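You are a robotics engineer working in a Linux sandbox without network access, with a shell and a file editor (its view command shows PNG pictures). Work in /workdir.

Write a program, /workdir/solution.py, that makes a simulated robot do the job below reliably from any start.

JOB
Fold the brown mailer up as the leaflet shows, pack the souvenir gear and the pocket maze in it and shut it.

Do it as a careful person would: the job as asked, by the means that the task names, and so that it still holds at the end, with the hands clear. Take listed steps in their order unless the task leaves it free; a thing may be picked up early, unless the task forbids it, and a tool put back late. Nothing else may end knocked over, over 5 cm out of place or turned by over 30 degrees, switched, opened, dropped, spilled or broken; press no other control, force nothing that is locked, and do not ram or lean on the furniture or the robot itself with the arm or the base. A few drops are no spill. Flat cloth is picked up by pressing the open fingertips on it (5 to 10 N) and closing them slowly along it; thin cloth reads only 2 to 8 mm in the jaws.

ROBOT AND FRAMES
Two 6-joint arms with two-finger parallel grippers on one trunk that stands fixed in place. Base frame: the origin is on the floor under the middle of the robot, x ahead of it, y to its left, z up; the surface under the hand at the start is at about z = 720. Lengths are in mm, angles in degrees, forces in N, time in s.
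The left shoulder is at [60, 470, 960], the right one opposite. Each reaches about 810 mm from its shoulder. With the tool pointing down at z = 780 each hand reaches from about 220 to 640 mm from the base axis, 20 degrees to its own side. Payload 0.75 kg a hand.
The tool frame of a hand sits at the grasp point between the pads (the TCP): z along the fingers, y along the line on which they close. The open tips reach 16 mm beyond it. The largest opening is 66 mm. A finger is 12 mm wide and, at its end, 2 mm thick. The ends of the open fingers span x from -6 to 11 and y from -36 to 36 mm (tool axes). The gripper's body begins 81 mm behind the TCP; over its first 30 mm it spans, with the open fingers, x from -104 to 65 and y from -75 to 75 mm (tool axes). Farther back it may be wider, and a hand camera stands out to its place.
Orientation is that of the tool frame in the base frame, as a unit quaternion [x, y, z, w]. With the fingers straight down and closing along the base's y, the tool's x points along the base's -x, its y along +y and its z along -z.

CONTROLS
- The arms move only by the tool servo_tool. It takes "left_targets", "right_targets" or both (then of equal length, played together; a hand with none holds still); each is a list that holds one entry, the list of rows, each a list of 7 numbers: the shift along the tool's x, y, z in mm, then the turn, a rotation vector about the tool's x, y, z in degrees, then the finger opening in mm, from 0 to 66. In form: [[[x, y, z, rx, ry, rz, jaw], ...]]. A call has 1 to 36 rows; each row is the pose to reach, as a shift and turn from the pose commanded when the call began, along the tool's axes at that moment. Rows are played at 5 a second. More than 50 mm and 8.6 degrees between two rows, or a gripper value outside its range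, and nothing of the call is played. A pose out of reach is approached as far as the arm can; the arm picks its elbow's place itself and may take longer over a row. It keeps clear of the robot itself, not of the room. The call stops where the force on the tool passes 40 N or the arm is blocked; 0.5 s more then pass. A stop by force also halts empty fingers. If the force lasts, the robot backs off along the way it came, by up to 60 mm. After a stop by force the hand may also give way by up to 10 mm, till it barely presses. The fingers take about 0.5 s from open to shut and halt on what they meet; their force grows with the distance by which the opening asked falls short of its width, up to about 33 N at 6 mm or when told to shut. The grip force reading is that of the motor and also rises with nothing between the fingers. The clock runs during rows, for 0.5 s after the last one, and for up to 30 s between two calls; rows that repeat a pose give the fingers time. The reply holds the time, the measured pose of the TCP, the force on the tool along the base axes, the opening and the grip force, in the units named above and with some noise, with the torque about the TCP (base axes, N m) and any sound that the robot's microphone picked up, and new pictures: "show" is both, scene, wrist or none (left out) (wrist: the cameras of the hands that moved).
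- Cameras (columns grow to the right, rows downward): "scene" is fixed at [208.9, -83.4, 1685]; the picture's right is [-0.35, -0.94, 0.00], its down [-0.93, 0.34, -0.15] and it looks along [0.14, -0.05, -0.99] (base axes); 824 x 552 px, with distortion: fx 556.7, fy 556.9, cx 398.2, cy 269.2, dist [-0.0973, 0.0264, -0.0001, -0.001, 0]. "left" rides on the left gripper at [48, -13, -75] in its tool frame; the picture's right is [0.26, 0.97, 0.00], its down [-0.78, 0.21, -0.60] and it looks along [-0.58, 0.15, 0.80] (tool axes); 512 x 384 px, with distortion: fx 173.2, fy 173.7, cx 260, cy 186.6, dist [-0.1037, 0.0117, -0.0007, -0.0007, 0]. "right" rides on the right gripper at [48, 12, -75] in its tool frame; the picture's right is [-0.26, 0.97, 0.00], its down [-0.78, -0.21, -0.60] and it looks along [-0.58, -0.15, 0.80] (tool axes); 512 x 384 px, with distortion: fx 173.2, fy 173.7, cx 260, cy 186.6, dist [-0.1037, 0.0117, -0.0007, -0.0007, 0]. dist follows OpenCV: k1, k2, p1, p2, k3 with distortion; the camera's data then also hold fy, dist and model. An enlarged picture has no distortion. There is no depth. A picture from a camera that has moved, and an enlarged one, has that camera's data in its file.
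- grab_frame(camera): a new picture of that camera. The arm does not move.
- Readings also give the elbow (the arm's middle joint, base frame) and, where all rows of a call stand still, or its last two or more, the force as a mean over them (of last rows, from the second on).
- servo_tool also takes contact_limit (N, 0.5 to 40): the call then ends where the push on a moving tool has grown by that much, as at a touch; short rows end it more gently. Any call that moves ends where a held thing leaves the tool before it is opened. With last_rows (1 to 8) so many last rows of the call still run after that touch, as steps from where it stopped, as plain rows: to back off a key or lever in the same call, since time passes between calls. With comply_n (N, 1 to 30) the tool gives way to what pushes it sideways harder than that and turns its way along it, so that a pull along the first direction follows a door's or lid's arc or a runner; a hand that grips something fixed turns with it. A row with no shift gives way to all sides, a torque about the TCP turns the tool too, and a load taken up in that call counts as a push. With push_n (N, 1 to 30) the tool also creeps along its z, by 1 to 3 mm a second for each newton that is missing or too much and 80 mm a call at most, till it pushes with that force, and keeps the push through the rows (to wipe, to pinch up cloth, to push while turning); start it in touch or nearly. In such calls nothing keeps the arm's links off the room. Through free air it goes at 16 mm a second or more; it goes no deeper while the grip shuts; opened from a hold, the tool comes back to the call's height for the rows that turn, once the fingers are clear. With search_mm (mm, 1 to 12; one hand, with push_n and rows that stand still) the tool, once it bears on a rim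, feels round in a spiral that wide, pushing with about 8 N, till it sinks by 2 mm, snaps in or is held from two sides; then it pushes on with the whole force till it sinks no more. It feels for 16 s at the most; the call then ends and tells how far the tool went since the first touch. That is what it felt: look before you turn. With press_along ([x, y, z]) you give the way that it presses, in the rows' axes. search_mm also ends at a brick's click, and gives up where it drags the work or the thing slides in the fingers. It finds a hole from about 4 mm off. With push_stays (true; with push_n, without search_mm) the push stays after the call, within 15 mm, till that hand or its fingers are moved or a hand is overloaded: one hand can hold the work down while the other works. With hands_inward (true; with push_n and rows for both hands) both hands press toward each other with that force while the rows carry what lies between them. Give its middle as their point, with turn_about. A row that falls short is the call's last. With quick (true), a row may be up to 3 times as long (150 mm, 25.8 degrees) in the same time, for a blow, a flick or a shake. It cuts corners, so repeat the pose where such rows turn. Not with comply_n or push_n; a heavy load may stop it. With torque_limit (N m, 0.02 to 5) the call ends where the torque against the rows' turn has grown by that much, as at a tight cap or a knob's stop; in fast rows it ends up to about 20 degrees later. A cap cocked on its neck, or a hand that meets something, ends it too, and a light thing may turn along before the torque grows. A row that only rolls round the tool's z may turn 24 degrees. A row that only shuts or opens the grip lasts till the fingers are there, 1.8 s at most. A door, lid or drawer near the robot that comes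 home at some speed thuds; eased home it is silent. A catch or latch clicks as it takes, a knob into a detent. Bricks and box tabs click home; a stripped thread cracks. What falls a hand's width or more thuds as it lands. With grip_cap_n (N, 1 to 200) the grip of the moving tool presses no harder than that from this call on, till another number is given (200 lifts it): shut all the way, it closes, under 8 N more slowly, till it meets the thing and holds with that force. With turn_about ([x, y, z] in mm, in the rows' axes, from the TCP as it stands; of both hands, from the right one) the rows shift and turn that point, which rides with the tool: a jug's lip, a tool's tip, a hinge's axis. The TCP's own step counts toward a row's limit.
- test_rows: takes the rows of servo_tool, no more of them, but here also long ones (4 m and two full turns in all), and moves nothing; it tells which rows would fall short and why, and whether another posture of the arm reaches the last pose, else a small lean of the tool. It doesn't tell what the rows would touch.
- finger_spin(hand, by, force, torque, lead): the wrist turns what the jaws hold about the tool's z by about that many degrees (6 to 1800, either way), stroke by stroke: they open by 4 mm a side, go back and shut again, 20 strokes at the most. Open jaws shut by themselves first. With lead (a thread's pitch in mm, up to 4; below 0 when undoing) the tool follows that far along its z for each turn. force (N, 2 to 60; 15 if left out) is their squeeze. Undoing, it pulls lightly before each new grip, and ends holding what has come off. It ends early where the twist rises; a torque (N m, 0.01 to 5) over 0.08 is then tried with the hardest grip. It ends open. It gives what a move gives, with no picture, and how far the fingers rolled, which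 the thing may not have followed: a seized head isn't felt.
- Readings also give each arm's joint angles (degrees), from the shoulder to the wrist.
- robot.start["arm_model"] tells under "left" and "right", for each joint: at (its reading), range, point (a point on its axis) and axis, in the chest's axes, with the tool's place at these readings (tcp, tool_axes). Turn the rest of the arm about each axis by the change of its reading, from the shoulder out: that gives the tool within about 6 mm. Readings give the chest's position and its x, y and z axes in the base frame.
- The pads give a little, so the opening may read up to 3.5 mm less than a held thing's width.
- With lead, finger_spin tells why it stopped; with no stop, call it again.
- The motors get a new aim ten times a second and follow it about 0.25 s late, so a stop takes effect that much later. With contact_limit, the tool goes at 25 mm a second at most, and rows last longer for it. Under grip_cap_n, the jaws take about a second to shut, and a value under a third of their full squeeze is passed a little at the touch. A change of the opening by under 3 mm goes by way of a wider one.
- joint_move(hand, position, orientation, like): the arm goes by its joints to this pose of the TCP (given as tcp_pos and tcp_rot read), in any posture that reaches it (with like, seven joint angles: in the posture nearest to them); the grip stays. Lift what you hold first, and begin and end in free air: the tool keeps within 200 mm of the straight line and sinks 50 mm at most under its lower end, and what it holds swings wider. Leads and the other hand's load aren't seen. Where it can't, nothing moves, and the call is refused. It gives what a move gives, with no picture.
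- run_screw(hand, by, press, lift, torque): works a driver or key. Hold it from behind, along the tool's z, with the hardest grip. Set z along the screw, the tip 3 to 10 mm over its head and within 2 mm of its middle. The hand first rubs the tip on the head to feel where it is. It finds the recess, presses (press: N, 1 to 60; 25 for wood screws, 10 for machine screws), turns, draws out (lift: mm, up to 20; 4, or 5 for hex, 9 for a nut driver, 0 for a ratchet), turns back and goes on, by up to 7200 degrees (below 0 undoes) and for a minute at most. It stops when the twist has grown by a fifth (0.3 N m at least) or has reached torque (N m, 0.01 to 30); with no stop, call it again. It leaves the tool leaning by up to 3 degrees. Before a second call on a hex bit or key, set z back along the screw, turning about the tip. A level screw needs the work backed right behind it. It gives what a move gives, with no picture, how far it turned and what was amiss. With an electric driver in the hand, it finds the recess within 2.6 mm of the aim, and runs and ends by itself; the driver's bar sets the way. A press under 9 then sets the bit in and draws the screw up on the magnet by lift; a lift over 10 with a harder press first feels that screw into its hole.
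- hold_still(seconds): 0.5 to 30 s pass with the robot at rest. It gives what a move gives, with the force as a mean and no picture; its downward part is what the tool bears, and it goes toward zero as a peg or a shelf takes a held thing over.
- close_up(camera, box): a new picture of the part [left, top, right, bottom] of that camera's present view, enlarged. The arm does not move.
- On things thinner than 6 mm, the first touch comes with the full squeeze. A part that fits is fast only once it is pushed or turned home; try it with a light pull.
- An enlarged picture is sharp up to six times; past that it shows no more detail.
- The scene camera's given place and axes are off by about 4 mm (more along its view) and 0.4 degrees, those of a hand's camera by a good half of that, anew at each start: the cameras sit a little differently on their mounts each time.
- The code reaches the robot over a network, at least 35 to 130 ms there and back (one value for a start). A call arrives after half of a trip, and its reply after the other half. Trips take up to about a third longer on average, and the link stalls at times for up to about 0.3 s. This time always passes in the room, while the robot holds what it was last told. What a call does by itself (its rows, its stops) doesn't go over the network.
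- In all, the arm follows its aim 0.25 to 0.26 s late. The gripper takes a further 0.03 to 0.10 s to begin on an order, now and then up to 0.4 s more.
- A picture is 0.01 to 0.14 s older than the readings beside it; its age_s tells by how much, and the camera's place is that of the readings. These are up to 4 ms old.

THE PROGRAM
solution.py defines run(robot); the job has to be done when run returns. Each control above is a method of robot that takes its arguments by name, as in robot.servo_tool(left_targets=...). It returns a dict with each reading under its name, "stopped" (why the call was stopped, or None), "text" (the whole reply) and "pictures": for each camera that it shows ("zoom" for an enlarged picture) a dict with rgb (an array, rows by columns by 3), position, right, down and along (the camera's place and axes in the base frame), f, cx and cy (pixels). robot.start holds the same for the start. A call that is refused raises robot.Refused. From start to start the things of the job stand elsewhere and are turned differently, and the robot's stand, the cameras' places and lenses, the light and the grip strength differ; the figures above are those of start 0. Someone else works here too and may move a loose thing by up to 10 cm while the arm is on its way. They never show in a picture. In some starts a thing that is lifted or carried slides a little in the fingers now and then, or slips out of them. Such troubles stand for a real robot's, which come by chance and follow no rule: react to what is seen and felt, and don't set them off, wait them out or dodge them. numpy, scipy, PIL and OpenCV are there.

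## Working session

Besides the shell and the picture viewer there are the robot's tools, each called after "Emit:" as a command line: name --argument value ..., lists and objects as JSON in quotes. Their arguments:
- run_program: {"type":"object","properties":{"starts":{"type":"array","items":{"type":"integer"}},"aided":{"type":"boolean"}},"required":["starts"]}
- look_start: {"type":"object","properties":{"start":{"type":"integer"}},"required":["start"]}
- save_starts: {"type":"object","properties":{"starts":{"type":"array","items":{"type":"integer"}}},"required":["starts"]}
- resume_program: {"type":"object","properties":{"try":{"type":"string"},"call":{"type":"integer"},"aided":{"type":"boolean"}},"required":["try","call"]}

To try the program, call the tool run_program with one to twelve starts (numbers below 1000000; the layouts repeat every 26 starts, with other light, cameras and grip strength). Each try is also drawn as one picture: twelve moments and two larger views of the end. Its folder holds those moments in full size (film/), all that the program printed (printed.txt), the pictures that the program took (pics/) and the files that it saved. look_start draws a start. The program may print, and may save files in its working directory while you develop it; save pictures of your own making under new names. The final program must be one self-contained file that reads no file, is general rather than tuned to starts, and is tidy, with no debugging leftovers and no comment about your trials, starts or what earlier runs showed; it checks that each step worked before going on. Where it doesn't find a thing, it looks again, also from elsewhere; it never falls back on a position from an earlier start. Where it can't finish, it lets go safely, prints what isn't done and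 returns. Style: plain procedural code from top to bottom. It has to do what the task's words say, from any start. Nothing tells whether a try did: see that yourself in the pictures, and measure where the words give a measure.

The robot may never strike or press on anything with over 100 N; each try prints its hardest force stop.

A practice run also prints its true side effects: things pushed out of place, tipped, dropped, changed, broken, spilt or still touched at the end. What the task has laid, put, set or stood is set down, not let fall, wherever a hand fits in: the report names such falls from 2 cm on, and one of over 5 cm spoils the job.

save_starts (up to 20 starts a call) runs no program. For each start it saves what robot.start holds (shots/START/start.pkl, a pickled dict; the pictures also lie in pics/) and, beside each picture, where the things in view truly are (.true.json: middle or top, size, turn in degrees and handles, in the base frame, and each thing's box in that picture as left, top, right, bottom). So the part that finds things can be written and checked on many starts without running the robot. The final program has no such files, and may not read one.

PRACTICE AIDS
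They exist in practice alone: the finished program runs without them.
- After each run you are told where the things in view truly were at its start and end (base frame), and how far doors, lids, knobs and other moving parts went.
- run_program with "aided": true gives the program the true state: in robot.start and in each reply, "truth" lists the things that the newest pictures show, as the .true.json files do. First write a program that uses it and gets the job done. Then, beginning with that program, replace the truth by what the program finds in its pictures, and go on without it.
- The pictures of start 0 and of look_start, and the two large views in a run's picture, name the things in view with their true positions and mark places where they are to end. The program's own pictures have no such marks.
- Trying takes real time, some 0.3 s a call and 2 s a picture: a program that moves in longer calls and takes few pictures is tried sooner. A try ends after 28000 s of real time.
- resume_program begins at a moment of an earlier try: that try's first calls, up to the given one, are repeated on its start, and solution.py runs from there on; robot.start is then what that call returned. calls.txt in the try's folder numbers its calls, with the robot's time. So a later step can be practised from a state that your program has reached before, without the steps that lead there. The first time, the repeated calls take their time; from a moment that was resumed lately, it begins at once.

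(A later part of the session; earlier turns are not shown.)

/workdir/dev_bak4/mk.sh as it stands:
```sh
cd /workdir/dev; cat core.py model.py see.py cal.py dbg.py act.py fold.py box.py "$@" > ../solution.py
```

```bash
cd /workdir; cat dev/see.py dev/cal.py dev/dbg.py
```

```text
# ---------------------------------------------------------------- seeing the mailer

def edge_samples(outline):
    """Points along a panel's outline, each with the way the edge runs and the way out of the panel."""
    corners = np.array(outline, float)
    hand = np.sign(cv2.contourArea(corners.astype(np.float32), oriented=True))
    rows = []
    for a, b in zip(corners, np.roll(corners, -1, 0)):
        n = int(np.linalg.norm(b - a) / 4)
        way = unit(b - a)
        rows += [[[*(a + (b - a) * (i + 0.5) / n), 0], [*way, 0], [hand * way[1], -hand * way[0], 0]] for i in range(n)]
    return np.array(rows)


EDGES = {name: edge_samples(panel[3]) for name, panel in PANELS.items()}


def camera_pose(picture):
    return pose(picture["position"], np.stack([picture["right"], picture["down"], picture["along"]], 1))


def project(view, C, P):
    d = (P - C[:3, 3]) @ C[:3, :3]
    x, y = d[..., 0] / np.maximum(d[..., 2], 1e-3), d[..., 1] / np.maximum(d[..., 2], 1e-3)
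    k1, k2, p1, p2, k3 = view["dist"]
    r = np.minimum(x * x + y * y, 7)
    g = 1 + k1 * r + k2 * r * r + k3 * r ** 3
    x, y = x * g + 2 * p1 * x * y + p2 * (r + 2 * x * x), y * g + p1 * (r + 2 * y * y) + 2 * p2 * x * y
    return np.clip(np.stack([view["cx"] + view["f"] * x, view["cy"] + view["fy"] * y], -1), -9999, 9999)


def sample(image, at_pixels):
    pixels = at_pixels.astype(np.float32)
    return cv2.remap(image, pixels[..., 0], pixels[..., 1], cv2.INTER_LINEAR, borderValue=(np.nan,) * 4)


def table_grid(step):
    x, y = np.meshgrid(np.arange(150.0, 720, step), np.arange(-420.0, 400, step), indexing="ij")
    return np.stack([x, y, np.full_like(x, TABLE)], -1)


def viewed(picture, C):
    """A picture with its camera's place and with how much each pixel looks like card, gear or maze."""
    view = {"f": picture["f"], "fy": picture.get("fy", picture["f"]), "cx": picture["cx"], "cy": picture["cy"],
            "dist": picture.get("dist", [0] * 5), "C": C}
    view["rgb"] = picture["rgb"]  #D
    rgb = picture["rgb"].astype(np.float32)
    light = cv2.blur(rgb.mean(2), (5, 5))
    bright = np.percentile(light, 85)
    table = sample(cv2.blur(rgb, (3, 3)), project(view, C, table_grid(10)[9:42, 26:])).reshape(-1, 3) + 5
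    table = table[table.mean(1) > 0.4 * bright]
    if len(table) > 20:
        warmth = table[:, 0] / table[:, 2]
        table = table[warmth < np.percentile(warmth, 8) + 0.08]
        rgb /= np.clip(np.median(table / table.mean(1)[:, None], 0), 0.88, 1.12).astype(np.float32)
    red, green, blue = np.moveaxis(rgb, 2, 0)
    view["souvenir gear"] = ((green - red) / (green + 25) > 0.11) & (green > blue) & (light > 20)
    view["pocket maze"] = (red - green - np.abs(green - blue)) / (red + 25) > 0.14
    dark = (light < 0.27 * bright) & (cv2.blur(red - blue, (5, 5)) < 0.2 * (light + 20))
    hidden = cv2.dilate(cv2.erode(dark.astype(np.uint8), np.ones((3, 3))), np.ones((11, 11)))
    hidden |= cv2.dilate((view["souvenir gear"] | view["pocket maze"]).astype(np.uint8), np.ones((5, 5)))
    view["tan"] = np.where(hidden, np.nan, cv2.GaussianBlur(red - blue, (0, 0), 0.7))
    view["card"] = np.where(hidden, np.nan, cv2.GaussianBlur(np.clip((red - blue) / (light + 20) * 5.5, 0, 1), (0, 0), 1.5))
    return view


def beside(eye, points, name, F, face=CARD / 2):
    """How far from a panel the rays from the eye through these points pass, in its plane."""
    start, ways = apply(inv(F), eye), (points - eye) @ F[:3, :3]
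    far = (face - start[2]) / np.where(ways[:, 2] == 0, 1e-9, ways[:, 2])
    cells = np.clip(np.round(start[:2] + far[:, None] * ways[:, :2] + 300), 0, 599).astype(int)
    return np.where(far > 0, BESIDE[name][cells[:, 1], cells[:, 0]], 99)


def covered(eye, points, frames, margin=0):
    """Whether the rays from the eye through these points meet one of the panels."""
    return np.any([beside(eye, points, name, F) <= margin for name, F in frames.items()], 0)


def silhouette(view, C, frames):
    """The samples of the mailer's outline in a view: their panels' points, and in the room a step of one pixel outward."""
    eye, own, places, steps = C[:3, 3], {}, [], []
    faces = {name: CARD * (apply(inv(F), eye)[2] > CARD / 2) for name, F in frames.items()}
    for name, F in frames.items():
        own[name] = EDGES[name][:, 0] + [0, 0, faces[name]]
        P = apply(F, own[name])
        across = np.cross(EDGES[name][:, 1] @ F[:3, :3].T, P - eye)
        across /= np.linalg.norm(across, axis=1)[:, None]
        outward = (across * (EDGES[name][:, 2] @ F[:3, :3].T)).sum(1)
        places.append(P)
        steps.append(across * (np.sign(outward) * (np.abs(outward) > 0.15) * np.abs((P - eye) @ C[:3, 2]) / view["f"])[:, None])
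    places, steps = np.vstack(places), np.vstack(steps)
    owners = np.repeat(list(own), [len(p) for p in own.values()])
    pixels = project(view, C, places)
    keep = steps.any(1) & (pixels > 4).all(1) & (pixels < np.array(view["tan"].shape[::-1]) - 5).all(1)
    for n in (3, 7):
        keep[keep] = ~covered(eye, (places + n * steps)[keep], frames)
    for name, F in frames.items():
        keep[keep] = (owners[keep] == name) | (beside(eye, (places + 0.5 * steps)[keep], name, F, faces[name]) > 0)
    return {name: points[keep[owners == name]] for name, points in own.items()}, places[keep], steps[keep]


def fit(views, box, folds, doubt, slack=(0.6, 0.25), radii=(10, 7, 5, 3, 2, 2)):
    """Lays the model's outline on the card's edges in the views.

    doubt tells how far the place, the turn and each named crease may be off, slack the same for the cameras.
    Returns the box's pose, the folds, the cameras, the share of the outline that was found, and the information matrix.
    """
    names = [name for name in doubt if name in PANELS]
    sigma = np.r_[doubt["place"], doubt["place"], doubt["turn"], [doubt[name] for name in names], np.tile(np.repeat(slack, 3), len(views))]

    def state(x):
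        cameras = [view["C"] @ nudge(c) for view, c in zip(views, x[3 + len(names):].reshape(-1, 6))]
        return box @ pose([x[0], x[1], 0], rz(x[2])), {**folds, **{n: folds.get(n, 0) + d for n, d in zip(names, x[3:])}}, cameras

    def pixels(x, owns):
        B, angles, cameras = state(x)
        frames = frames_of(B, angles)
        return np.vstack([project(view, C, np.vstack([apply(frames[name], P) for name, P in own.items()]))
                          for view, C, own in zip(views, cameras, owns)])

    x = np.zeros(len(sigma))
    for radius in radii:
        B, angles, cameras = state(x)
        owns, normals, profiles = [], [], []
        along = np.arange(-radius, radius + 0.01, 0.25)
        for view, C in zip(views, cameras):
            own, places, steps = silhouette(view, C, frames_of(B, angles))
            owns.append(own)
            if len(places):
                uv = project(view, C, places)
                way = project(view, C, places + steps) - uv
                normals.append(way / np.linalg.norm(way, axis=1)[:, None])
                line = uv[:, None] + normals[-1][:, None] * along[:, None]
                profiles.append(sample(view["tan"], line - 0.6 * normals[-1][:, None]) - sample(view["tan"], line + 0.6 * normals[-1][:, None]))
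        if not profiles:
            return box, folds, cameras, 0.0, None
        normal, profile = np.vstack(normals), np.vstack(profiles)
        clear = np.isfinite(profile[:, np.abs(along) <= 2]).all(1)
        profile = np.nan_to_num(profile)
        best = (profile * (1 - 0.4 * (along / radius) ** 2)).argmax(1)
        found = clear & (profile.max(1) > 4) & (best > 0) & (best < len(along) - 1)
        here = pixels(x, owns)
        J = np.stack([((pixels(x + 0.01 * e, owns) - here) * normal).sum(1) / 0.01 for e in np.eye(len(x))], 1)
        step = np.zeros(len(x))
        for spread in (radius, radius / 2, radius / 3, radius / 4, radius / 4):
            weight = found / (1 + ((along[best] - J @ step) / spread) ** 2) / 0.7 ** 2
            H = (J.T * weight) @ J + np.diag(sigma ** -2.0)
            step = np.linalg.solve(H, (J.T * weight) @ along[best] - x / sigma ** 2)
        x += step
    good = found & (np.abs(along[best] - J @ step) < 1.0)
    return *state(x), good.sum() / max(clear.sum(), 40), H


def search(views, box, folds, reach, twist):
    """The mailer's pose, within this reach and twist, at which it covers the most card and leaves the least beside it."""
    frames = frames_of(np.eye(4), folds)
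    inside = np.vstack([apply(F, (EDGES[name][::7, 0] * 0.7 + EDGES[name][:, 0].mean(0) * 0.3)) for name, F in frames.items()])
    for stride in (12, 3):
        shifts = np.arange(-reach, reach + 1, stride)
        shifts = np.stack(np.meshgrid(shifts, shifts, [0]), -1).reshape(-1, 1, 3)
        turns = np.arange(-twist, twist + 0.1, stride / 2.5)
        score = np.zeros((len(turns), len(shifts)))
        for view in views:
            _, rim, steps = silhouette(view, view["C"], frames_of(box, folds))
            outside = apply(inv(box), rim + 12 * steps / np.linalg.norm(steps, axis=1)[:, None])[::3]
            for points, sign in ((inside, 1), (outside, -1)):
                for i, a in enumerate(turns if len(points) else []):
                    card = sample(view["card"], project(view, view["C"], apply(box @ pose([0, 0, 0], rz(a)), points) + shifts))
                    score[i] += sign * np.nan_to_num(card - 0.4).mean(1)
        i, j = np.unravel_index(score.argmax(), score.shape)
        box, reach, twist = pose(shifts[j, 0]) @ box @ pose([0, 0, 0], rz(turns[i])), 12, 4.8
    return box


def note_unfolded(view, name, angles):
    """Notes a panel as lying at the first of these angles at which the view shows card standing out from the rest."""
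    rim = EDGES[name][:, 0]
    inside = np.vstack([rim * f + rim.mean(0) * (1 - f) for f in (0.3, 0.55, 0.8)])
    for angle in angles:
        points = apply(S["box"] @ placed(name, {**S["folds"], name: angle}), inside)
        card = sample(view["card"], project(view, view["C"], points[None]))[0]
        card = card[np.isfinite(card) & ~covered(view["C"][:3, 3], points, frames_of(S["box"], S["folds"]), 7)]
        print("  probe", name, angle, len(card), "%.2f" % card.mean() if len(card) else "")  #D
        if len(card) > 24 and card.mean() > 0.7:
            S["folds"][name] = angle
            return


def spot(view, name, near=None):
    """The middle of the gear or the maze where the view shows it whole, else None."""
    pixels = project(view, view["C"], table_grid(1)[:, :720] + [0, 0, 9])
    mask = (sample(view[name].astype(np.float32), pixels) > 0.5).astype(np.uint8)
    best = None
    for outline in cv2.findContours(cv2.morphologyEx(mask, cv2.MORPH_CLOSE, np.ones((5, 5))), cv2.RETR_EXTERNAL, cv2.CHAIN_APPROX_SIMPLE)[0]:
        (column, row), sides, _ = cv2.minAreaRect(outline)
        hull = cv2.moments(cv2.convexHull(outline))
        if min(sides) > 49 and max(sides) < 115 and hull["m00"] > 1950:
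            middle = np.array([hull["m01"] / hull["m00"] + 150, hull["m10"] / hull["m00"] - 420])
            if best is None or (near is not None and np.linalg.norm(middle - near) < np.linalg.norm(best - near)):
                best = middle
    return best


# ---------------------------------------------------------------- calibrating the arms on the flat blank

DOWN = axes([0, 0, -1], [0, 1, 0])
SIGHTS = ((40, 130, 840, 10, 0, 0), (70, 60, 810, 35, 0, -70), (110, 40, 830, 5, -20, -80),
          (60, 20, 800, 45, -10, 10), (30, 90, 810, 40, 10, 80), (90, 110, 830, 10, -15, 70))


def rough_view(camera):
    picture = call("grab_frame", camera=camera)["pictures"][camera]
    return viewed(picture, camera_pose(picture))


def straightened(view, box):
    """The view with its camera turned by some degrees so that the blank's outline lies on the card's edge."""
    _, rim, steps = silhouette(view, view["C"], frames_of(box, {}))
    if not len(rim):
        return view
    tries = [view["C"] @ nudge([0, 0, 0, a, b, c]) for a in range(-7, 8) for b in range(-7, 8) for c in range(-4, 5, 2)]
    both = np.stack([rim - 3 * steps, rim + 3 * steps])
    return {**view, "C": max(tries, key=lambda C: np.nansum(-np.diff(sample(view["card"], project(view, C, both)), axis=0)))}


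def sight(view):
    """The camera's place over the blank and how sure that is; None if the blank is not made out."""
    for reach in (0, 60):
        box = search([view], S["box"], {}, reach, 12) if reach else S["box"]
        _, _, (C,), share, H = fit([straightened(view, box)], box, {}, {"place": 1e-3, "turn": 1e-3}, (15, 5), (10, 8, 6, 4, 3, 2, 2))
        print(round(share, 2), end=" ")  #D
        if share > 0.78:
            S["box"] = pose([*(view["C"][:2, 3] - C[:2, 3]), 0]) @ box
            spread = np.linalg.inv(H[3:, 3:]) + np.diag([0.15] * 3 + [0.04] * 3) ** 2
            return inv(box) @ C, np.linalg.cholesky(np.linalg.inv(spread)).T
    return None


def sight_blank(h):
    """For several postures: the joints, the camera's mount, the camera's place over the blank, and how sure that is."""
    side, sights = SIDE[h], []
    for x, y, z, tilt, pitch, spin in SIGHTS:
        T = pose([S["box"][0, 3] + x, S["box"][1, 3] - side * y, z], rx(side * tilt) @ ry(pitch) @ DOWN @ rz(side * spin))
        for _ in range(40):
            if solve(h, T) is None or solve(h, T)[2] < 45:
                T[1, 3] -= side * 10
        swing(h, T, jaw=66, rest=1)
        learn(h, 0.4)
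        view = rough_view(h)
        seen = sight(view)
        if seen:
            sights.append((joints(h), inv(reading(h)) @ view["C"], *seen))
    swing(h, pose([300, -330 * side, 900], DOWN))
    return sights


def calibrate():
    """Finds the joints' offsets, the cameras' mounts and the blank's pose that agree with all sights."""
    sights = {h: sight_blank(h) for h in HANDS}
    if min(len(sights[h]) for h in HANDS) < 4:
        return False
    sigma = np.r_[[0.7, 0.3, 0.3, 3, 1.5, 2.5, 2, 2, 2, 0.25, 0.25, 0.25] * 2, 20, 20, 5]

    def parts(x):
        offsets = {h: x[12 * i:12 * i + 6] for i, h in enumerate(HANDS)}
        mounts = {h: sights[h][0][1] @ nudge(x[12 * i + 6:12 * i + 12]) for i, h in enumerate(HANDS)}
        return offsets, mounts, S["box"] @ pose([x[24], x[25], 0], rz(x[26]))

    def misses(x):
        offsets, mounts, box = parts(x)
        rows = [x / sigma]
        for h in HANDS:
            for q, _, C, weight in sights[h]:
                D = inv(box @ C) @ forward(h, q + offsets[h]) @ mounts[h]
                rows.append(weight @ np.r_[D[:3, 3], rotvec(D[:3, :3])])
        return np.concatenate(rows)

    best = least_squares(misses, np.zeros(27), method="lm")
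    print("calib", np.sqrt(np.mean(best.fun[27:] ** 2)), best.x, parts(best.x)[2][:2, 3])  #D
    if np.sqrt(np.mean(best.fun[27:] ** 2)) > 3.5:
        return False
    S["offset"], S["mount"], S["box"] = parts(best.x)
    S["aim"] = {h: tool(h) for h in HANDS}
    return True


def get_bearings():
    """Finds the blank roughly in the hands' first pictures, else from other places, and calibrates the arms on it."""
    views = [viewed(picture, camera_pose(picture)) for h, picture in S["robot"].start["pictures"].items() if h in HANDS]
    for places in ((), ((320, 60, 1000),), ((280, 160, 980), (400, -20, 960))):
        for h in HANDS:
            jump(h, pose([300, -380 * SIDE[h], 950], DOWN))
        for h in HANDS:
            for x, y, z in places:
                swing(h, pose([x, -y * SIDE[h], z], DOWN), rest=1)
                views.append(rough_view(h))
                swing(h, pose([300, -380 * SIDE[h], 950], DOWN))
        S["box"], views = search(views, pose([340, 60, TABLE], rz(-90)), {}, 204, 72), []
        if calibrate():
            return
    raise Failed("the flat mailer was not found")


def snapshot(h):
    picture = call("grab_frame", camera=h)["pictures"][h]
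    log(h)  #D
    return viewed(picture, tool(h) @ S["mount"][h])


def observe(h, doubts=(), options=({},)):
    """Updates the mailer's pose and the doubted creases from the hand's camera, trying each option for the creases.

    Returns the view, or None if the mailer is not made out in it.
    """
    views, doubt = [snapshot(h)], {"place": 8, "turn": 3, **dict(doubts)}
    guesses = [{**S["folds"], **option} for option in options]
    fits = [fit(views, S["box"], folds, doubt) for folds in guesses]
    if max(f[3] for f in fits) < 0.7:
        fits += [fit(views, search(views, S["box"], folds, 120, 34), folds, doubt) for folds in guesses]
    box, folds, _, share, _ = max(fits, key=lambda f: f[3])
    dbg_fit(h, box, folds, [f[3] for f in fits], doubt)  #D
    if share < 0.55:
        return None
    S["box"], S["folds"] = box, folds
    return views[0]


import pickle, os
np.set_printoptions(precision=1, suppress=True, linewidth=200)
_call = call
_print = print
_out = open('dbg.txt', 'w')
def print(*a, **k):
    _print(*a, **k, file=_out, flush=True)
    if a and isinstance(a[0], str) and a[0].startswith(('Done', 'Stopped', 'The ')): _print(*a, **k)
def call(name, **args):
    r = _call(name, **args); S['n'] = S.get('n', 0) + 1
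    if 'truth' in r:
        S.setdefault('true', {}).update({t['name'].replace('brown mailer ', ''): t for t in r['truth']})
        S.setdefault('all', {}).update({t['name'].replace('brown mailer ', ''): dict(t, n=S['n']) for t in r['truth']})
    if r.get('text') and any(k in r['text'] for k in ('click', 'thud', 'short', 'reach', 'heard', 'sound')): print('TEXT', S['n'], [l for l in r['text'].split('\n') if any(k in l for k in ('click', 'thud', 'short', 'reach', 'heard', 'sound'))])
    return r
LOG = []
def log(h):
    import sys, copy
    f = sys._getframe(2); names = []
    while f and len(names) < 4: names.append(f.f_code.co_name + ':%d' % f.f_lineno); f = f.f_back
    LOG.append(dict(n=S['n'], h=h, C=tool(h) @ S['mount'][h], box=S['box'].copy(), folds=dict(S['folds']), where=names, truth=copy.deepcopy(S.get('all', {})), T={k: tool(k) for k in HANDS}))
def mark(tag):
    pickle.dump(LOG, open('log.pkl', 'wb'))
    tr()
    print('MARK', tag, 'call', S['n'], 't', S['now']['time'])
    pickle.dump({k: v for k, v in S.items() if k not in ('robot', 'reply')}, open(f"state_{S['n']}.pkl", 'wb'))
def restore(robot, run, n):
    import glob
    S.update(pickle.load(open(glob.glob(f'/workdir/runs/{run}*/state_{n}.pkl')[0], 'rb'))); S['robot'] = robot
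    S['load'] = {h: (l[0] * np.ones(3), l[1]) for h, l in S['load'].items()}
def err(h, tag='', off=(2.5, 0, 16)):
    M = inv(S['box']); A = M @ tool(h); B = M @ S['aim'][h]; off = np.array(off) * [1, SIDE[h], 1]
    print(tag, h[0], 'tip', apply(A, off), 'err', apply(A, off) - apply(B, off), 'rot', rotvec(A[:3, :3] @ B[:3, :3].T), 'F', M[:3, :3] @ S['now'][h + '_contact_force'], 'w', S['now'][h + '_grip_width'], S['now'][h + '_grip_force'])
def truth(tag='', cams=('scene',)):
    S['true'] = {}
    for cam in cams: call('grab_frame', camera=cam)
    tr(tag)
def tr(tag=''):
    d = S.get('true', {}); m = d.get('brown mailer', {})
    print(tag, 'TRUTH', m.get('centre'), m.get('yaw'), m.get('tilt'), ' '.join(''.join(w[0] for w in k.split()) + '=%.1f' % v['now'] for k, v in sorted(d.items()) if 'now' in v and abs(v['now']) > 2 and not any(m in k for m in S.get('mute', '#').split(','))))
    S['seen'] = {k: d[k].get('centre') for k in ('souvenir gear', 'pocket maze') if k in d}
    S['true'] = {}
def st(h, tag):
    tr('%s j%.1f g%.1f F%s' % (tag, S['now'][h + '_grip_width'], S['now'][h + '_grip_force'], S['box'][:3, :3].T @ S['now'][h + '_contact_force']))
def dbg_fit(h, box, folds, share, doubt):
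    D = inv(S['box']) @ box
    print('  fit', h, ' '.join('%.2f' % x for x in share), box[:2, 3], '%.1f' % np.degrees(np.arctan2(box[1, 0], box[0, 0])), 'moved', D[:2, 3], ' '.join(''.join(w[0] for w in k.split()) + '=%.1f' % folds[k] for k in doubt if k in PANELS))
```

```bash
cd /workdir; cat dev/act.py dev/main.py
```

```text
# ---------------------------------------------------------------- basic acts

def lifted(T, up=0.0, back=0.0):
    return pose([0, 0, up]) @ T @ pose([0, 0, -back])


def sided(h, point):
    return np.array(point) * [1, SIDE[h], 1]


def width(h):
    return S["now"][h + "_grip_width"]


def grip(h, jaw, newtons=200):
    """Moves the fingers alone."""
    S["jaw"][h] = jaw
    call("servo_tool", **{h + "_targets": [[[0] * 6 + [jaw]] * 5]}, grip_cap_n=newtons)


def rest(h):
    """Takes a hand to its own side, high above the table."""
    T = pose([320, -300 * SIDE[h], 920], rx(15 * SIDE[h]) @ DOWN)
    if gap(S["aim"][h], T)[0] > 1:
        swing(h, T)
        jump(h, T)


def clear_hands():
    """Sets down what is held, lets go and takes both hands away, the one that holds the mailer last."""
    for h in sorted(HANDS, key=lambda h: -S["load"][h][0][2]):
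        try:
            if S["jaw"][h] == 0 and holds(h):
                move(h, lifted(S["aim"][h], TABLE + 24 - S["aim"][h][2, 3]), step=5, contact_limit=12)
            bear(h, 0)
            grip(h, min(66, width(h) + 24))
            up = lifted(S["aim"][h], 50, 30)
            if up[2, 3] < 940 and reachable(h, up):
                move(h, up, step=15)
            rest(h)
        except (Failed, S["robot"].Refused) as trouble:
            print(f"The {h} hand is not back at rest: {trouble}")
    S["holder"] = None


def attempt(act):
    try:
        act()
    except (Failed, S["robot"].Refused) as trouble:
        print(f"The step broke off: {trouble}")
        clear_hands()


def step(act, done, what, tries=4):
    """Does a step of the job till a look shows it done."""
    for _ in range(tries):
        attempt(act)
        if done():
            return
        release()
    raise Failed(what)


POSTS = (((150, -20, 150), lean(20, 0, -90)), ((190, -70, 190), lean(25, 0, -75)), ((200, 0, 110), lean(30, 0, -90)))


def survey(h, doubts=(), options=({},), posts=POSTS):
    """Looks at the whole mailer from the hand's side, and from elsewhere if it is not made out. Returns the view."""
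    for place, R in posts:
        T = at(h, place, R)
        if reachable(h, T, 5):
            swing(h, T, jaw=66, rest=1)
            view = observe(h, doubts, options)
            if view:
                tr("survey")  #D
                return view
    raise Failed("the mailer was not made out")


def hover(h, over, jaw, doubts=()):
    """Takes the hand to a pose over the mailer and looks from there, till the mailer is where it was expected."""
    for _ in range(4):
        T = over()
        swing(h, T, jaw=jaw, rest=1)
        learn(h)
        if not observe(h, doubts):
            move(h, lifted(T, 60))
            survey(h, doubts)
        elif gap(T, over())[0] < 15:
            return
    raise Failed("the mailer was not made out")


def lean_on(h, down, inward=0.0):
    """Makes the fingertips press down, and toward the mailer's middle, in the moves that follow."""
    S["load"][h] = (S["box"][:3, :3] @ [-SIDE[h] * inward, 0, -down], TIP)


def press(h, T, newtons, jaw=0, inward=0.0):
    """Sets the fingertips on the card and leans on it."""
    swing(h, lifted(T, 25, 50), jaw=jaw)
    move(h, lifted(T, 9))
    learn(h)
    move(h, T, step=3)
    lean_on(h, newtons, inward)
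    move(h, T)
    err(h, "press")  #D
    if gap(tool(h), T)[0] > 10:
        raise Failed(f"the {h} hand found no hold")


def unpress(h):
    bear(h, 0)
    move(h, [lifted(S["aim"][h], 10), lifted(S["aim"][h], 25, 50)], step=15)


def release():
    """Takes off the hand that holds the mailer still."""
    if S["holder"]:
        (h, what), S["holder"] = S["holder"], None
        if what == "front":
            bear(h, 0)
            grip(h, 30)
        unpress(h)


def glide(goal):
    """The mailer's poses on its way to this one."""
    distance, angle = gap(S["box"], goal)
    n = int(np.ceil(max(distance / 8, angle / 3, 2)))
    return [blend(S["box"], goal, i / n) for i in range(n + 1)]


def drag_path(h, goal, places, least_lean):
    """The way of a fingertip that rides with the mailer to this pose, set on the best of these places; None if out of reach."""
    choices = []
    for rank, (u, v) in enumerate(places):
        tips = [apply(box, [u * SIDE[h], v, CARD]) for box in glide(goal)]
        for out in range(least_lean, 50, 5):
            R = rx(out * SIDE[h]) @ DOWN
            path = [pose(tip - R @ TIP, R) for tip in tips]
            ease = min(14, *(leeway(h, lifted(T, up)) for T in path for up in (0, 60)))
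            under = [tips[0][:2] - [0, SIDE[h] * out * k] for k in (0, 0.5, 1, 1.5, 2, 2.5)]
            space = min(55, *(np.linalg.norm(item - p) for item in S["items"].values() for p in under))
            if ease > 8:
                choices.append((3 * space + 5 * ease - out - rank, path))
    return max(choices, key=lambda choice: choice[0])[1] if choices else None


def drag(goal, places, least_lean):
    """Slides the mailer to this pose under a fingertip of each hand; if only one reaches it, that one brings it nearer."""
    paths = {h: drag_path(h, goal, places, least_lean) for h in HANDS}
    if None in paths.values():
        goal = pose([min(S["box"][0, 3], 345), goal[1, 3], TABLE], S["box"][:3, :3])
        paths = {h: drag_path(h, goal, places, least_lean) for h in HANDS if paths[h]}
    if not paths or None in paths.values():
        raise Failed("the mailer is out of reach")
    ways = {h: path[-1][:3, 3] - path[0][:3, 3] for h, path in paths.items()}
    longest = max(np.linalg.norm(way) for way in ways.values())
    newtons = {h: 7 + (7 * np.linalg.norm(way) - 4 * way[0]) / longest for h, way in ways.items()}
    for h, path in paths.items():
        press(h, path[0], newtons[h])
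    for h, way in ways.items():
        S["load"][h] = (newtons[h] * (0.35 * unit(way) - [0, 0, 1]), TIP)
    play({h: path[1:] for h, path in paths.items()})
    truth("drag"); [err(h) for h in paths]  #D
    for h in paths:
        bear(h, 0)
    for h in paths:
        unpress(h)
    S["box"] = goal


def pry(h, pivot, way, span, roll):
    """Lifts a flat flap: one fingertip holds the card down beside the crease, the other grips the flap's edge, and the hand rolls."""
    upright = lean(0, 0, 90 * way[1])
    side = np.sign(upright[:2, 1] @ way)
    wide = min(66.0, span + 5)
    level = -np.degrees(CARD / wide) - 0.2
    tip = sided(h, (2.5, -side * wide / 2, 16))

    def rolled(angle, jaw, height=CARD):
        return at(h, [*pivot, height], turn([way[1] * angle, -way[0] * angle, 0]) @ upright, (2.5, -side * jaw / 2, 16))

    swing(h, rolled(level, wide, 100), jaw=wide)
    hover(h, lambda: rolled(level, wide, 45), wide)
    move(h, rolled(level, wide, 9), step=12)
    settle(h)
    move(h, rolled(level, wide), step=3)
    bear(h, 22, tip)
    move(h, rolled(level, span), jaw=span - 15, grip_cap_n=7, rest=3)
    st(h, "shut")  #D
    bear(h, 24, tip, -3 * S["box"][:3, :2] @ [way[0] * SIDE[h], way[1]])
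    move(h, rolled(level + 0.7, span), grip_cap_n=13, rest=1)
    play({h: [rolled(a, span - 2) for a in np.r_[np.arange(level + 1.3, 1, 0.6), np.arange(1.5, roll + 0.1, 1.5)]]})
    st(h, "rolled")  #D
    play({h: [rolled(a, span - 2) for a in np.linspace(roll - 3, 0.45 * roll, 6)]})
    S["load"][h] = (np.array([0, 0, -8.0]), tip)
    move(h, rolled(0.45 * roll, wide), jaw=wide, grip_cap_n=200, rest=1)
    bear(h, 0)
    move(h, [lifted(S["aim"][h], 0, 15), lifted(S["aim"][h], 70, 15)], step=12)


# ---------------------------------------------------------------- the gear and the maze

ITEMS = ("souvenir gear", "pocket maze")
PARKING = np.array([[522.0, -68], [490, -130]])
RELAYS = np.array([[400.0, -110], [470, -10], [380, 0], [310, -120]])


def find_item(name):
    """Looks with the scene camera, then with the right hand's from several places."""
    for h in HANDS:
        rest(h)
    for place in (None, (270, -130, 880), (420, -130, 870), (300, -260, 880), (360, -30, 900)):
        if place is not None:
            swing("right", pose(place, DOWN), jaw=66, rest=1)
        middle = spot(rough_view("scene") if place is None else snapshot("right"), name, S["items"].get(name))
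        if middle is not None:
            S["items"][name] = middle
            print("found", name, middle, place)  #D
            return
    raise Failed(f"the {name} was not found")


def gripping(place, R):
    """The pose that grips a thing lying at this place with the hand in this attitude."""
    return pose([*place, TABLE + 8 + 4 * np.hypot(R[0, 2], R[1, 2])] - R @ TIP, R)


def attitude(h, place, pitch, other):
    """How easily the hand grips at this place when it leans by this much, and the best way for it to face."""
    options = []
    for off in (0, 15, -15, 30, -30, 50, -50, -70):
        R = rz(np.degrees(np.arctan2(place[1] + 470 * SIDE[h], place[0] - 60)) + SIDE[h] * off) @ ry(-pitch) @ DOWN
        T = gripping(place, R)
        beside_other = np.linalg.norm(apply(T, [[2, 36, 12], [2, -36, 12]])[:, :2] - other, axis=1).min() - 32
        ease = min(16, leeway(h, T), leeway(h, lifted(T, 25)), beside_other)
        if ease > 0:
            ease = min(ease, off_platform(h, T) - 4, room(h, lifted(T, 18)) - 4, room(h, lifted(T, 15, 70)) - 4)
        options.append((ease - abs(off) / 30 - abs(pitch) / 20 - (h == "left") if ease > 0 else -99, R))
        if ease == 16:
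            break
    return max(options, key=lambda option: option[0])


def next_leg(name, goal):
    """The hand, its two attitudes and the place for the next stretch of a thing's way: the goal, or a relay if that is easier."""
    other = S["items"][ITEMS[name == ITEMS[0]]]

    def attitudes(place):
        return {(h, pitch): attitude(h, place, pitch, other) for h in HANDS for pitch in range(-32, 53, 4)}

    def easiest(first, last):
        key = max(first, key=lambda key: min(first[key][0], last[key][0]))
        return min(first[key][0], last[key][0]), key[0], first[key][1], last[key][1]

    here, there = attitudes(S["items"][name]), attitudes(goal)
    legs = [(*easiest(here, there), goal)]
    for relay in RELAYS if legs[0][0] < 5 else ():
        if min(np.linalg.norm(relay - place) for place in S["items"].values()) > 70:
            between = attitudes(relay)
            ease, *leg = easiest(here, between)
            legs.append((min(ease, easiest(between, there)[0]) - 2, *leg, relay))
    ease, *leg = max(legs, key=lambda leg: leg[0])
    print("leg", name, [round(leg[0], 1) for leg in legs])  #D
    if ease < -50:
        raise Failed(f"the {name} lies out of reach")
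    return leg


def holds(h):
    return 45 < width(h) < 61


def pick(h, name, R):
    """Takes the gear or the maze just off the table. False if it lay elsewhere or was not gripped."""
    place = S["items"][name]
    rest(OTHER[h])
    swing(h, lifted(gripping(place, R), 15, 70), jaw=66, rest=1)
    learn(h)
    middle = spot(snapshot(h), name, place)
    print("pick", name, h, R[:, 2] * 10, place, middle, S.get("true", {}).get(name, {}).get("centre"))  #D
    if middle is None:
        find_item(name)
        return False
    S["items"][name] = middle
    T = gripping(middle, R)
    if np.linalg.norm(middle - place) > 12 or not reachable(h, lifted(T, 22)) or not reachable(h, T):
        return False
    move(h, lifted(T, 12, 10), step=15)
    settle(h)
    move(h, T, step=6, contact_limit=24)
    if gap(tool(h), T)[0] < 7:
        grip(h, 0)
    st(h, "gripped")  #D
    if holds(h):
        move(h, lifted(T, 18), step=8)
    if not holds(h):
        let_go(h)
    return holds(h)


def let_go(h):
    grip(h, 66)
    move(h, [lifted(S["aim"][h], 12, 10), lifted(S["aim"][h], 15, 70)], rest=1)


def carry(name, goal):
    """Carries the gear or the maze to this place, as low over the table as the mailer allows, and sets it down."""
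    for _ in range(8):
        if np.linalg.norm(S["items"][name] - goal) < 9:
            return
        h, first, last, place = next_leg(name, goal)
        if not pick(h, name, first):
            continue
        A, B = gripping(S["items"][name], first), gripping(place, last)
        ways = [[lifted(A, up), *spaced(lifted(A, up), [lifted(B, up)], 20), lifted(B, 18)] for up in (18, 45, 90, 170)]
        move(h, max(ways, key=lambda way: min(12, *(room(h, T) if reachable(h, T) else -1 for T in way))), step=20)
        if holds(h):
            move(h, lifted(B, -1), step=6)
            S["items"][name] = place
        let_go(h)
        middle = spot(snapshot(h), name, place)
        print("carried", name, middle)  #D
        if middle is None:
            find_item(name)
        else:
            S["items"][name] = middle
    raise Failed(f"the {name} could not be moved")


def room_beside(place, boxes):
    """How far a place lies from the flat blank at any of these poses."""
    return min(-cv2.pointPolygonTest(np.float32(panel[3]), apply(inv(box), [*place, TABLE])[:2].tolist(), True)
               for box in boxes for panel in PANELS.values())


def parked(name):
    return min(np.linalg.norm(S["items"][name] - place) for place in PARKING) < 9


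def park(boxes):
    """Sets the gear and the maze down behind the right side, at places that the blank at these poses leaves free."""
    for _ in ITEMS:
        moves = [(np.linalg.norm(S["items"][name] - place), name, place) for name, other in (ITEMS, ITEMS[::-1]) for place in PARKING
                 if not parked(name) and np.linalg.norm(S["items"][other] - place) > 60 and room_beside(place, boxes) > 32]
        if moves:
            _, name, place = min(moves, key=lambda m: m[0])
            carry(name, place)


# ---------------------------------------------------------------- the job

def fold_walls():
    step(lay_out, lambda: lies_at("left", FLAT_PLACE), "the blank could not be laid out", 7)
    step(lambda: park([S["box"]]), lambda: all(parked(name) for name in ITEMS), "the gear and the maze could not be set aside")
    mark("laid out")  #D
    step(pry_wing, lambda: stands("left", "left wing", 14, 8), "the wing could not be lifted")
    step(lift_back, lambda: stands("left", "back", 50, 30, {"left wing": 3}), "the back wall could not be lifted")
    step(centre, lambda: lies_at("left", WORK_PLACE), "the mailer could not be moved")
    mark("centred")  #D
    for h in HANDS[::-1]:
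        step(lambda: pry_side(h), lambda: stands(h, f"{h} inner", 13, 7), f"the {h} side could not be lifted")
    step(pry_front, lambda: stands("left", "front", 13, 8), "the front wall could not be lifted")
    mark("pried")  #D
    step(raise_front, lambda: stands("left", "front", 83, 72, {"back": 3}), "the front wall does not stand")
    step(raise_back, lambda: stands("left", "back", 86, 70, {"front": 8}), "the back wall does not stand")
    mark("walls")  #D
    for h in HANDS:
        step(lambda: fold_ears(h), lambda: ears_in(h), f"the {h} ears are not folded")
    mark("ears")  #D
    for h in HANDS:
        step(lambda: raise_side(h), lambda: stands(h, f"{h} outer", 42, 25, {"back": 4}), f"the {h} outer wall could not be raised")
    mark("raised")  #D
    for h in HANDS[::-1]:
        step(lambda: close_side(h), lambda: side_closed(h) and S["clicks"] >= 2, f"the {h} wall's tabs are not in their slots")
        mark("closed")  #D


def pack_things():
    step(slide_box, lambda: lies_at("right", PACK_PLACE), "the box could not be moved")
    for name in sorted(ITEMS, key=lambda name: np.linalg.norm(S["items"][name] - PARKING[1])):
        step(lambda: pack(name), lambda: lies_inside(name), f"the {name} is not in the box", 6)
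    mark("packed")  #D


def shut():
    step(fold_tuck, lambda: fold("tuck") > 50 or stands("right", "tuck", 69, 50, {"back": 3}), "the tuck flap is not folded")
    for again in range(3):
        if again:
            step(open_lid, lid_open, "the lid could not be opened for a new attempt")
        for h in HANDS[::-1]:
            if fold(f"{h} wing") < 70:
                step(lambda: fold_wing(h), lambda: wing_square(h), f"the {h} wing is not folded")
        mark("wings")  #D
        step(crease_lid, lambda: stands("left", "lid", 27, 8, {"back": 5}), "the lid could not be bent")
        mark("creased")  #D
        if fold("left wing") > 70:
            attempt(lambda: tuck_in(44 + 2 * again))
            if lid_angle() > 66:
                step(press_lid, lambda: lid_angle() >= 81, "the lid does not stay down")
                return
    raise Failed("the lid does not stay shut")


def run(robot):
    begin(robot)
    steps = [("fold the mailer", fold_walls), ("pack the gear and the maze", pack_things), ("shut the mailer", shut)]
    try:
        get_bearings()
        for name in ITEMS:
            find_item(name)
        while steps:
            steps[0][1]()
            steps.pop(0)
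        print("Done.")
    except (Failed, robot.Refused) as failure:
        print(f"Stopped: {failure}. Not done:", "; ".join(what for what, _ in steps))
    clear_hands()
    truth("end", ("scene",)); mark("end")  #D
```

```bash
cd /workdir; cat runs/074_start19/dbg.txt | cut -c1-220; cat runs/074_start19/printed.txt | tail; cat dev/pr.sh dev/sm.sh dev/ov.py dev/mk.sh
```

```text
0.17 0.09 0.26 0.3 0.81 0.98 0.73 0.73 0.88 0.95 0.77 0.78 1.0 0.96 0.89 0.97 0.99 0.9 0.2 0.32 0.17 0.16 0.67 0.24 0.86 0.96 0.76 0.76 1.0 0.95 0.9 0.97 Stopped: a pose is out of the left hand's reach. Not done: fold th
end TRUTH [348.0, 142.0, 722.0] -77.0 0 
 TRUTH None None None 
MARK end call 76 t 166.7
Stopped: a pose is out of the left hand's reach. Not done: fold the mailer; pack the gear and the maze; shut the mailer
cat /workdir/runs/$1/dbg.txt | sed -E 's/ (lbe|lfe|liw|llw)=[-0-9.]+//g; s/TRUTH //; s/\.0,/,/g' | cut -c1-${2:-190}
for d in /workdir/runs/$1_start*; do echo "${d##*/}: $(awk '/^MARK/{printf "%s %d, ", substr($2,1,4), $NF-t; t=$NF}' $d/dbg.txt) $(grep -h '^Done\|^Stopped' $d/dbg.txt | cut -c1-60)"; grep -h "^stopped\|out of reach\|thud" $d/dbg.txt | sed 's/out of reach, approached as far as the arm can//' | cut -c1-130 | sed 's/^/      /'; done
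"""offline helpers: import the solution of the present build, load logged snapshots"""
import sys, pickle, glob, json, os, types
import numpy as np, cv2
src=''.join(open('/workdir/dev/'+f).read() for f in 'core.py model.py see.py cal.py act.py fold.py box.py main.py'.split())
src='\n'.join(l for l in src.split('\n') if not l.rstrip().endswith(('#D','#T')) or 'view["rgb"]' in l)
exec(src)
from u import loadpic, tile
np.set_printoptions(precision=2, suppress=True, linewidth=200)
def entries(run):
    d=glob.glob('/workdir/runs/'+run)[0]
    L=pickle.load(open(d+'/log.pkl','rb'))
    grabs=[int(l.split()[0]) for l in open(d+'/calls.txt') if 'grab_frame' in l or 'close_up' in l]
    files=sorted((f for f in glob.glob(f'{d}/pics/*.png') if not os.path.basename(f).startswith('000')), key=lambda f:int(os.path.basename(f).split('_')[0]))
    for e in L:
        e['file']=files[grabs.index(e['n'])]; assert e['h'] in os.path.basename(e['file']), e['file']
        e['by']=[w.split(':')[0] for w in e['where']]; e['run']=os.path.basename(d)
    return L
def view_of(e): return viewed(loadpic(e['file']), e['C'])
def draw(view, box, folds, C=None, scale=2, colour=(255,255,0), im=None):
    C=view['C'] if C is None else C
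    if im is None: im=cv2.resize(view['rgb'][:,:,::-1],None,fx=scale,fy=scale,interpolation=cv2.INTER_CUBIC)
    _,P,_=silhouette(view,C,frames_of(box,folds))
    for p in project(view,C,P): cv2.circle(im,(int((p[0]+.5)*scale),int((p[1]+.5)*scale)),1,colour,-1)
    return im
def save(ims,n): cv2.imwrite('/workdir/pics/a.png',tile(ims,n))
cd /workdir/dev; cat core.py model.py see.py cal.py dbg.py act.py fold.py box.py "$@" | if [ -n "$TEST" ]; then cat; else grep -v '#T$'; fi > ../solution.py
```

```bash
cd /workdir; cat dev/fold.py
```

```text
# ---------------------------------------------------------------- folding

FLAT_PLACE = pose([299, 110, TABLE], rz(-90))
WORK_PLACE = pose([372, 30, TABLE], rz(-90))


def fold(name):
    return S["folds"].get(name, 0.0)


def on(name, angle, point):
    """Where a point of a panel on the mailer's right half lies with its crease at this angle."""
    return apply(placed(name, {name: angle}), point)


def lies_at(h, goal):
    """Looks whether the mailer lies at this pose."""
    rest(OTHER[h])
    survey(h, {"back": 4} if fold("back") > 20 else {})
    distance, angle = gap(S["box"], goal)
    return distance < 10 and angle < 3.5


def stands(h, name, angle, least, others=()):
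    """Looks whether a crease has come to about this angle, and lies beyond the least."""
    survey(h, {name: 11, **dict(others)}, [{name: angle}, {}])
    return fold(name) > least


def lay_out():
    park(glide(FLAT_PLACE))
    rest("right")
    survey("left")
    rest("left")
    riding = {name: apply(inv(S["box"]), [*place, TABLE]) for name, place in S["items"].items()
              if room_beside(place, [S["box"]]) < 0}
    drag(FLAT_PLACE, ((125, 30), (125, -25), (55, 160), (60, -20)), 0)
    S["items"].update({name: apply(S["box"], place)[:2] for name, place in riding.items()})


def pry_wing():
    rest("right")
    pry("left", (69, 173), (1, 0), 58, 34)


def lift_back():
    """Forks under the raised wing and swings the back wall up, with the lid on it."""
    def fork(angle, u, r, tilt, under):
        return at("left", on("back", angle, [u, 52.4 + r, -under]), rx(angle / 2) @ lean(tilt), (2.5, -33, 16))

    swing("left", lifted(fork(0, 150, 118, 57, -5), 90), jaw=66)
    hover("left", lambda: fork(0, 150, 118, 57, -30), 66)
    T = at("right", [68, -31, CARD], lean(46, 2))
    press("right", pose([max(0, 13 - off_platform("right", T, 0)), 0, 0]) @ T, 24)
    move("left", fork(0, 145, 118, 57, -15))
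    settle("left")
    move("left", [fork(0, 136, 118, 57, -3.5), fork(0, 100, 118, 57, -3.5), fork(6, 92, 115, 60, -2), fork(12, 82, 112, 62, 1),
                  fork(20, 72, 110, 66, 1)], step=6)
    move("left", [fork(a, 72, 110, np.interp(a, [20, 45], [66, 83]), 0) for a in np.r_[24:109:4, 104:55:-6]])
    move("left", lifted(S["aim"]["left"], 0, 100))
    unpress("right")
    rest("right")


def centre():
    drag(WORK_PLACE, ((130, -10),), 30)


def pry_side(h):
    rest(OTHER[h])
    pry(h, (149, 0), (1, 0), 61.6, 35)


def pry_front():
    rest("right")
    pry("left", (50, -49.5), (0, -1), 62, 34)


def hold(h):
    press(h, at(h, [138, -5, CARD], lean(42)), 22)


def raise_front():
    """Leads the front wall's edge round with a pad, far enough for it to spring back to upright."""
    def pad(angle, inset=0.0):
        deep = np.interp(angle, [80, 100], [0, 9])
        R = rx(np.interp(angle, [70, 130], [8, 0])) @ lean(0, 0, -90)
        return at("left", on("front", angle, [50, -111.8 + deep + inset, 0]), R, (2.5, 33, 7 + deep))

    def beside():
        return pose(S["box"][:3, 1] * -7) @ pad(fold("front"))

    press("right", at("right", [66, 25, CARD], lean(42)), 24)
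    swing("left", lifted(beside(), 60), jaw=66)
    hover("left", lambda: lifted(beside(), 25), 66, {"front": 3})
    first = fold("front")
    move("left", beside(), step=15)
    settle("left")
    move("left", pad(first, 5 * (first < 50)), step=3)
    st("left", "touch"); err("left")  #D
    play({"left": [pad(a, np.interp(a, [20, 50, 80], [6, 6, 0]) * (first < 50)) for a in np.arange(first + 2, 84, 3)]
          + [pad(a) for a in range(86, 151, 4)]})
    st("left", "top")  #D
    call("hold_still", seconds=6)
    play({"left": [pad(a) for a in range(146, 75, -5)]})
    move("left", lifted(S["aim"]["left"], 50))
    unpress("right")
    rest("right")


def push_back(h, last, seconds):
    """Leads the lid, and with it the back wall, forward to this angle with the fingertips; past upright they work on the wall itself."""
    def rod(angle, u=66, off=3):
        yaw, tilt, spin = (np.interp(angle, [40, 70, 100, 148], v) for v in ([6, 16, 20, 0], [66, 60, 55, 45], [-30, 10, 45, 45]))
        return at(h, on("back", angle, [u, np.interp(angle, [95, 135], [155, 103]), -off]), rz(yaw) @ lean(tilt, 0, spin))

    first = fold("back")
    swing(h, lifted(rod(first, 165, 16), 60), jaw=0)
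    move(h, [rod(first, 160, 16), rod(first, 66, 16)], step=14)
    play({h: [rod(a) for a in np.r_[first:last:3, last]]})
    if last > 135:
        err(h)  #D
        bear(h, 11)
    truth("top", ("scene", h)); err(h)  #D
    call("hold_still", seconds=seconds)
    S["load"][h] = (np.zeros(3), TIP)
    play({h: [rod(a) for a in np.arange(last - 4, 70, -4)]})
    move(h, rod(75, 165, 20))


def raise_back():
    """Takes the back wall far enough over for it to spring back to upright."""
    hold("right")
    push_back("left", 153, 8)
    unpress("right")
    rest("right")
    S["folds"]["front"] -= 6


def fold_ear(h, end):
    """Leads an ear round with the fingertips, low down so that its wall stays up."""
    name, sign = f"{h} {end} ear", 1 if end == "back" else -1

    def tip(angle, off=0.0):
        F = placed(f"right {end} ear", {end: fold(end), f"right {end} ear": angle})
        place = apply(F, [125, sign * 66, -off - 2 - 4 * abs(F[1, 2])])
        if end == "front":
            return at(h, place, rz(np.interp(angle, [90, 140], [0, 8])) @ lean(45, 0, np.interp(angle, [90, 120], [0, 30])))
        return at(h, place, rz(np.interp(angle, [0, 60], [-5, -16])) @ lean(45, 0, np.interp(angle, [60, 110], [-35, 0])))

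    first = fold(name)
    swing(h, lifted(tip(first, 14), 0, 90), jaw=0)
    move(h, tip(first, 14), step=15)
    learn(h)
    play({h: [tip(a) for a in np.arange(first - 8, 143, 4.5)]})
    st(h, "top")  #D
    call("hold_still", seconds=5)
    play({h: [tip(a) for a in range(136, 74, -7)]})
    move(h, lifted(S["aim"][h], 10, 70))
    S["folds"][name] = 82


def fold_ears(h):
    survey(h, {"front": 3, "back": 3})
    hold(OTHER[h])
    for end in ("front", "back"):
        if fold(f"{h} {end} ear") < 70:
            fold_ear(h, end)
    unpress(OTHER[h])


def ears_in(h):
    view, names = survey(h, {"front": 4, "back": 4}), (f"{h} front ear", f"{h} back ear")
    for name in names:
        note_unfolded(view, name, (0, 30))
    return min(fold(name) for name in names) > 70
```

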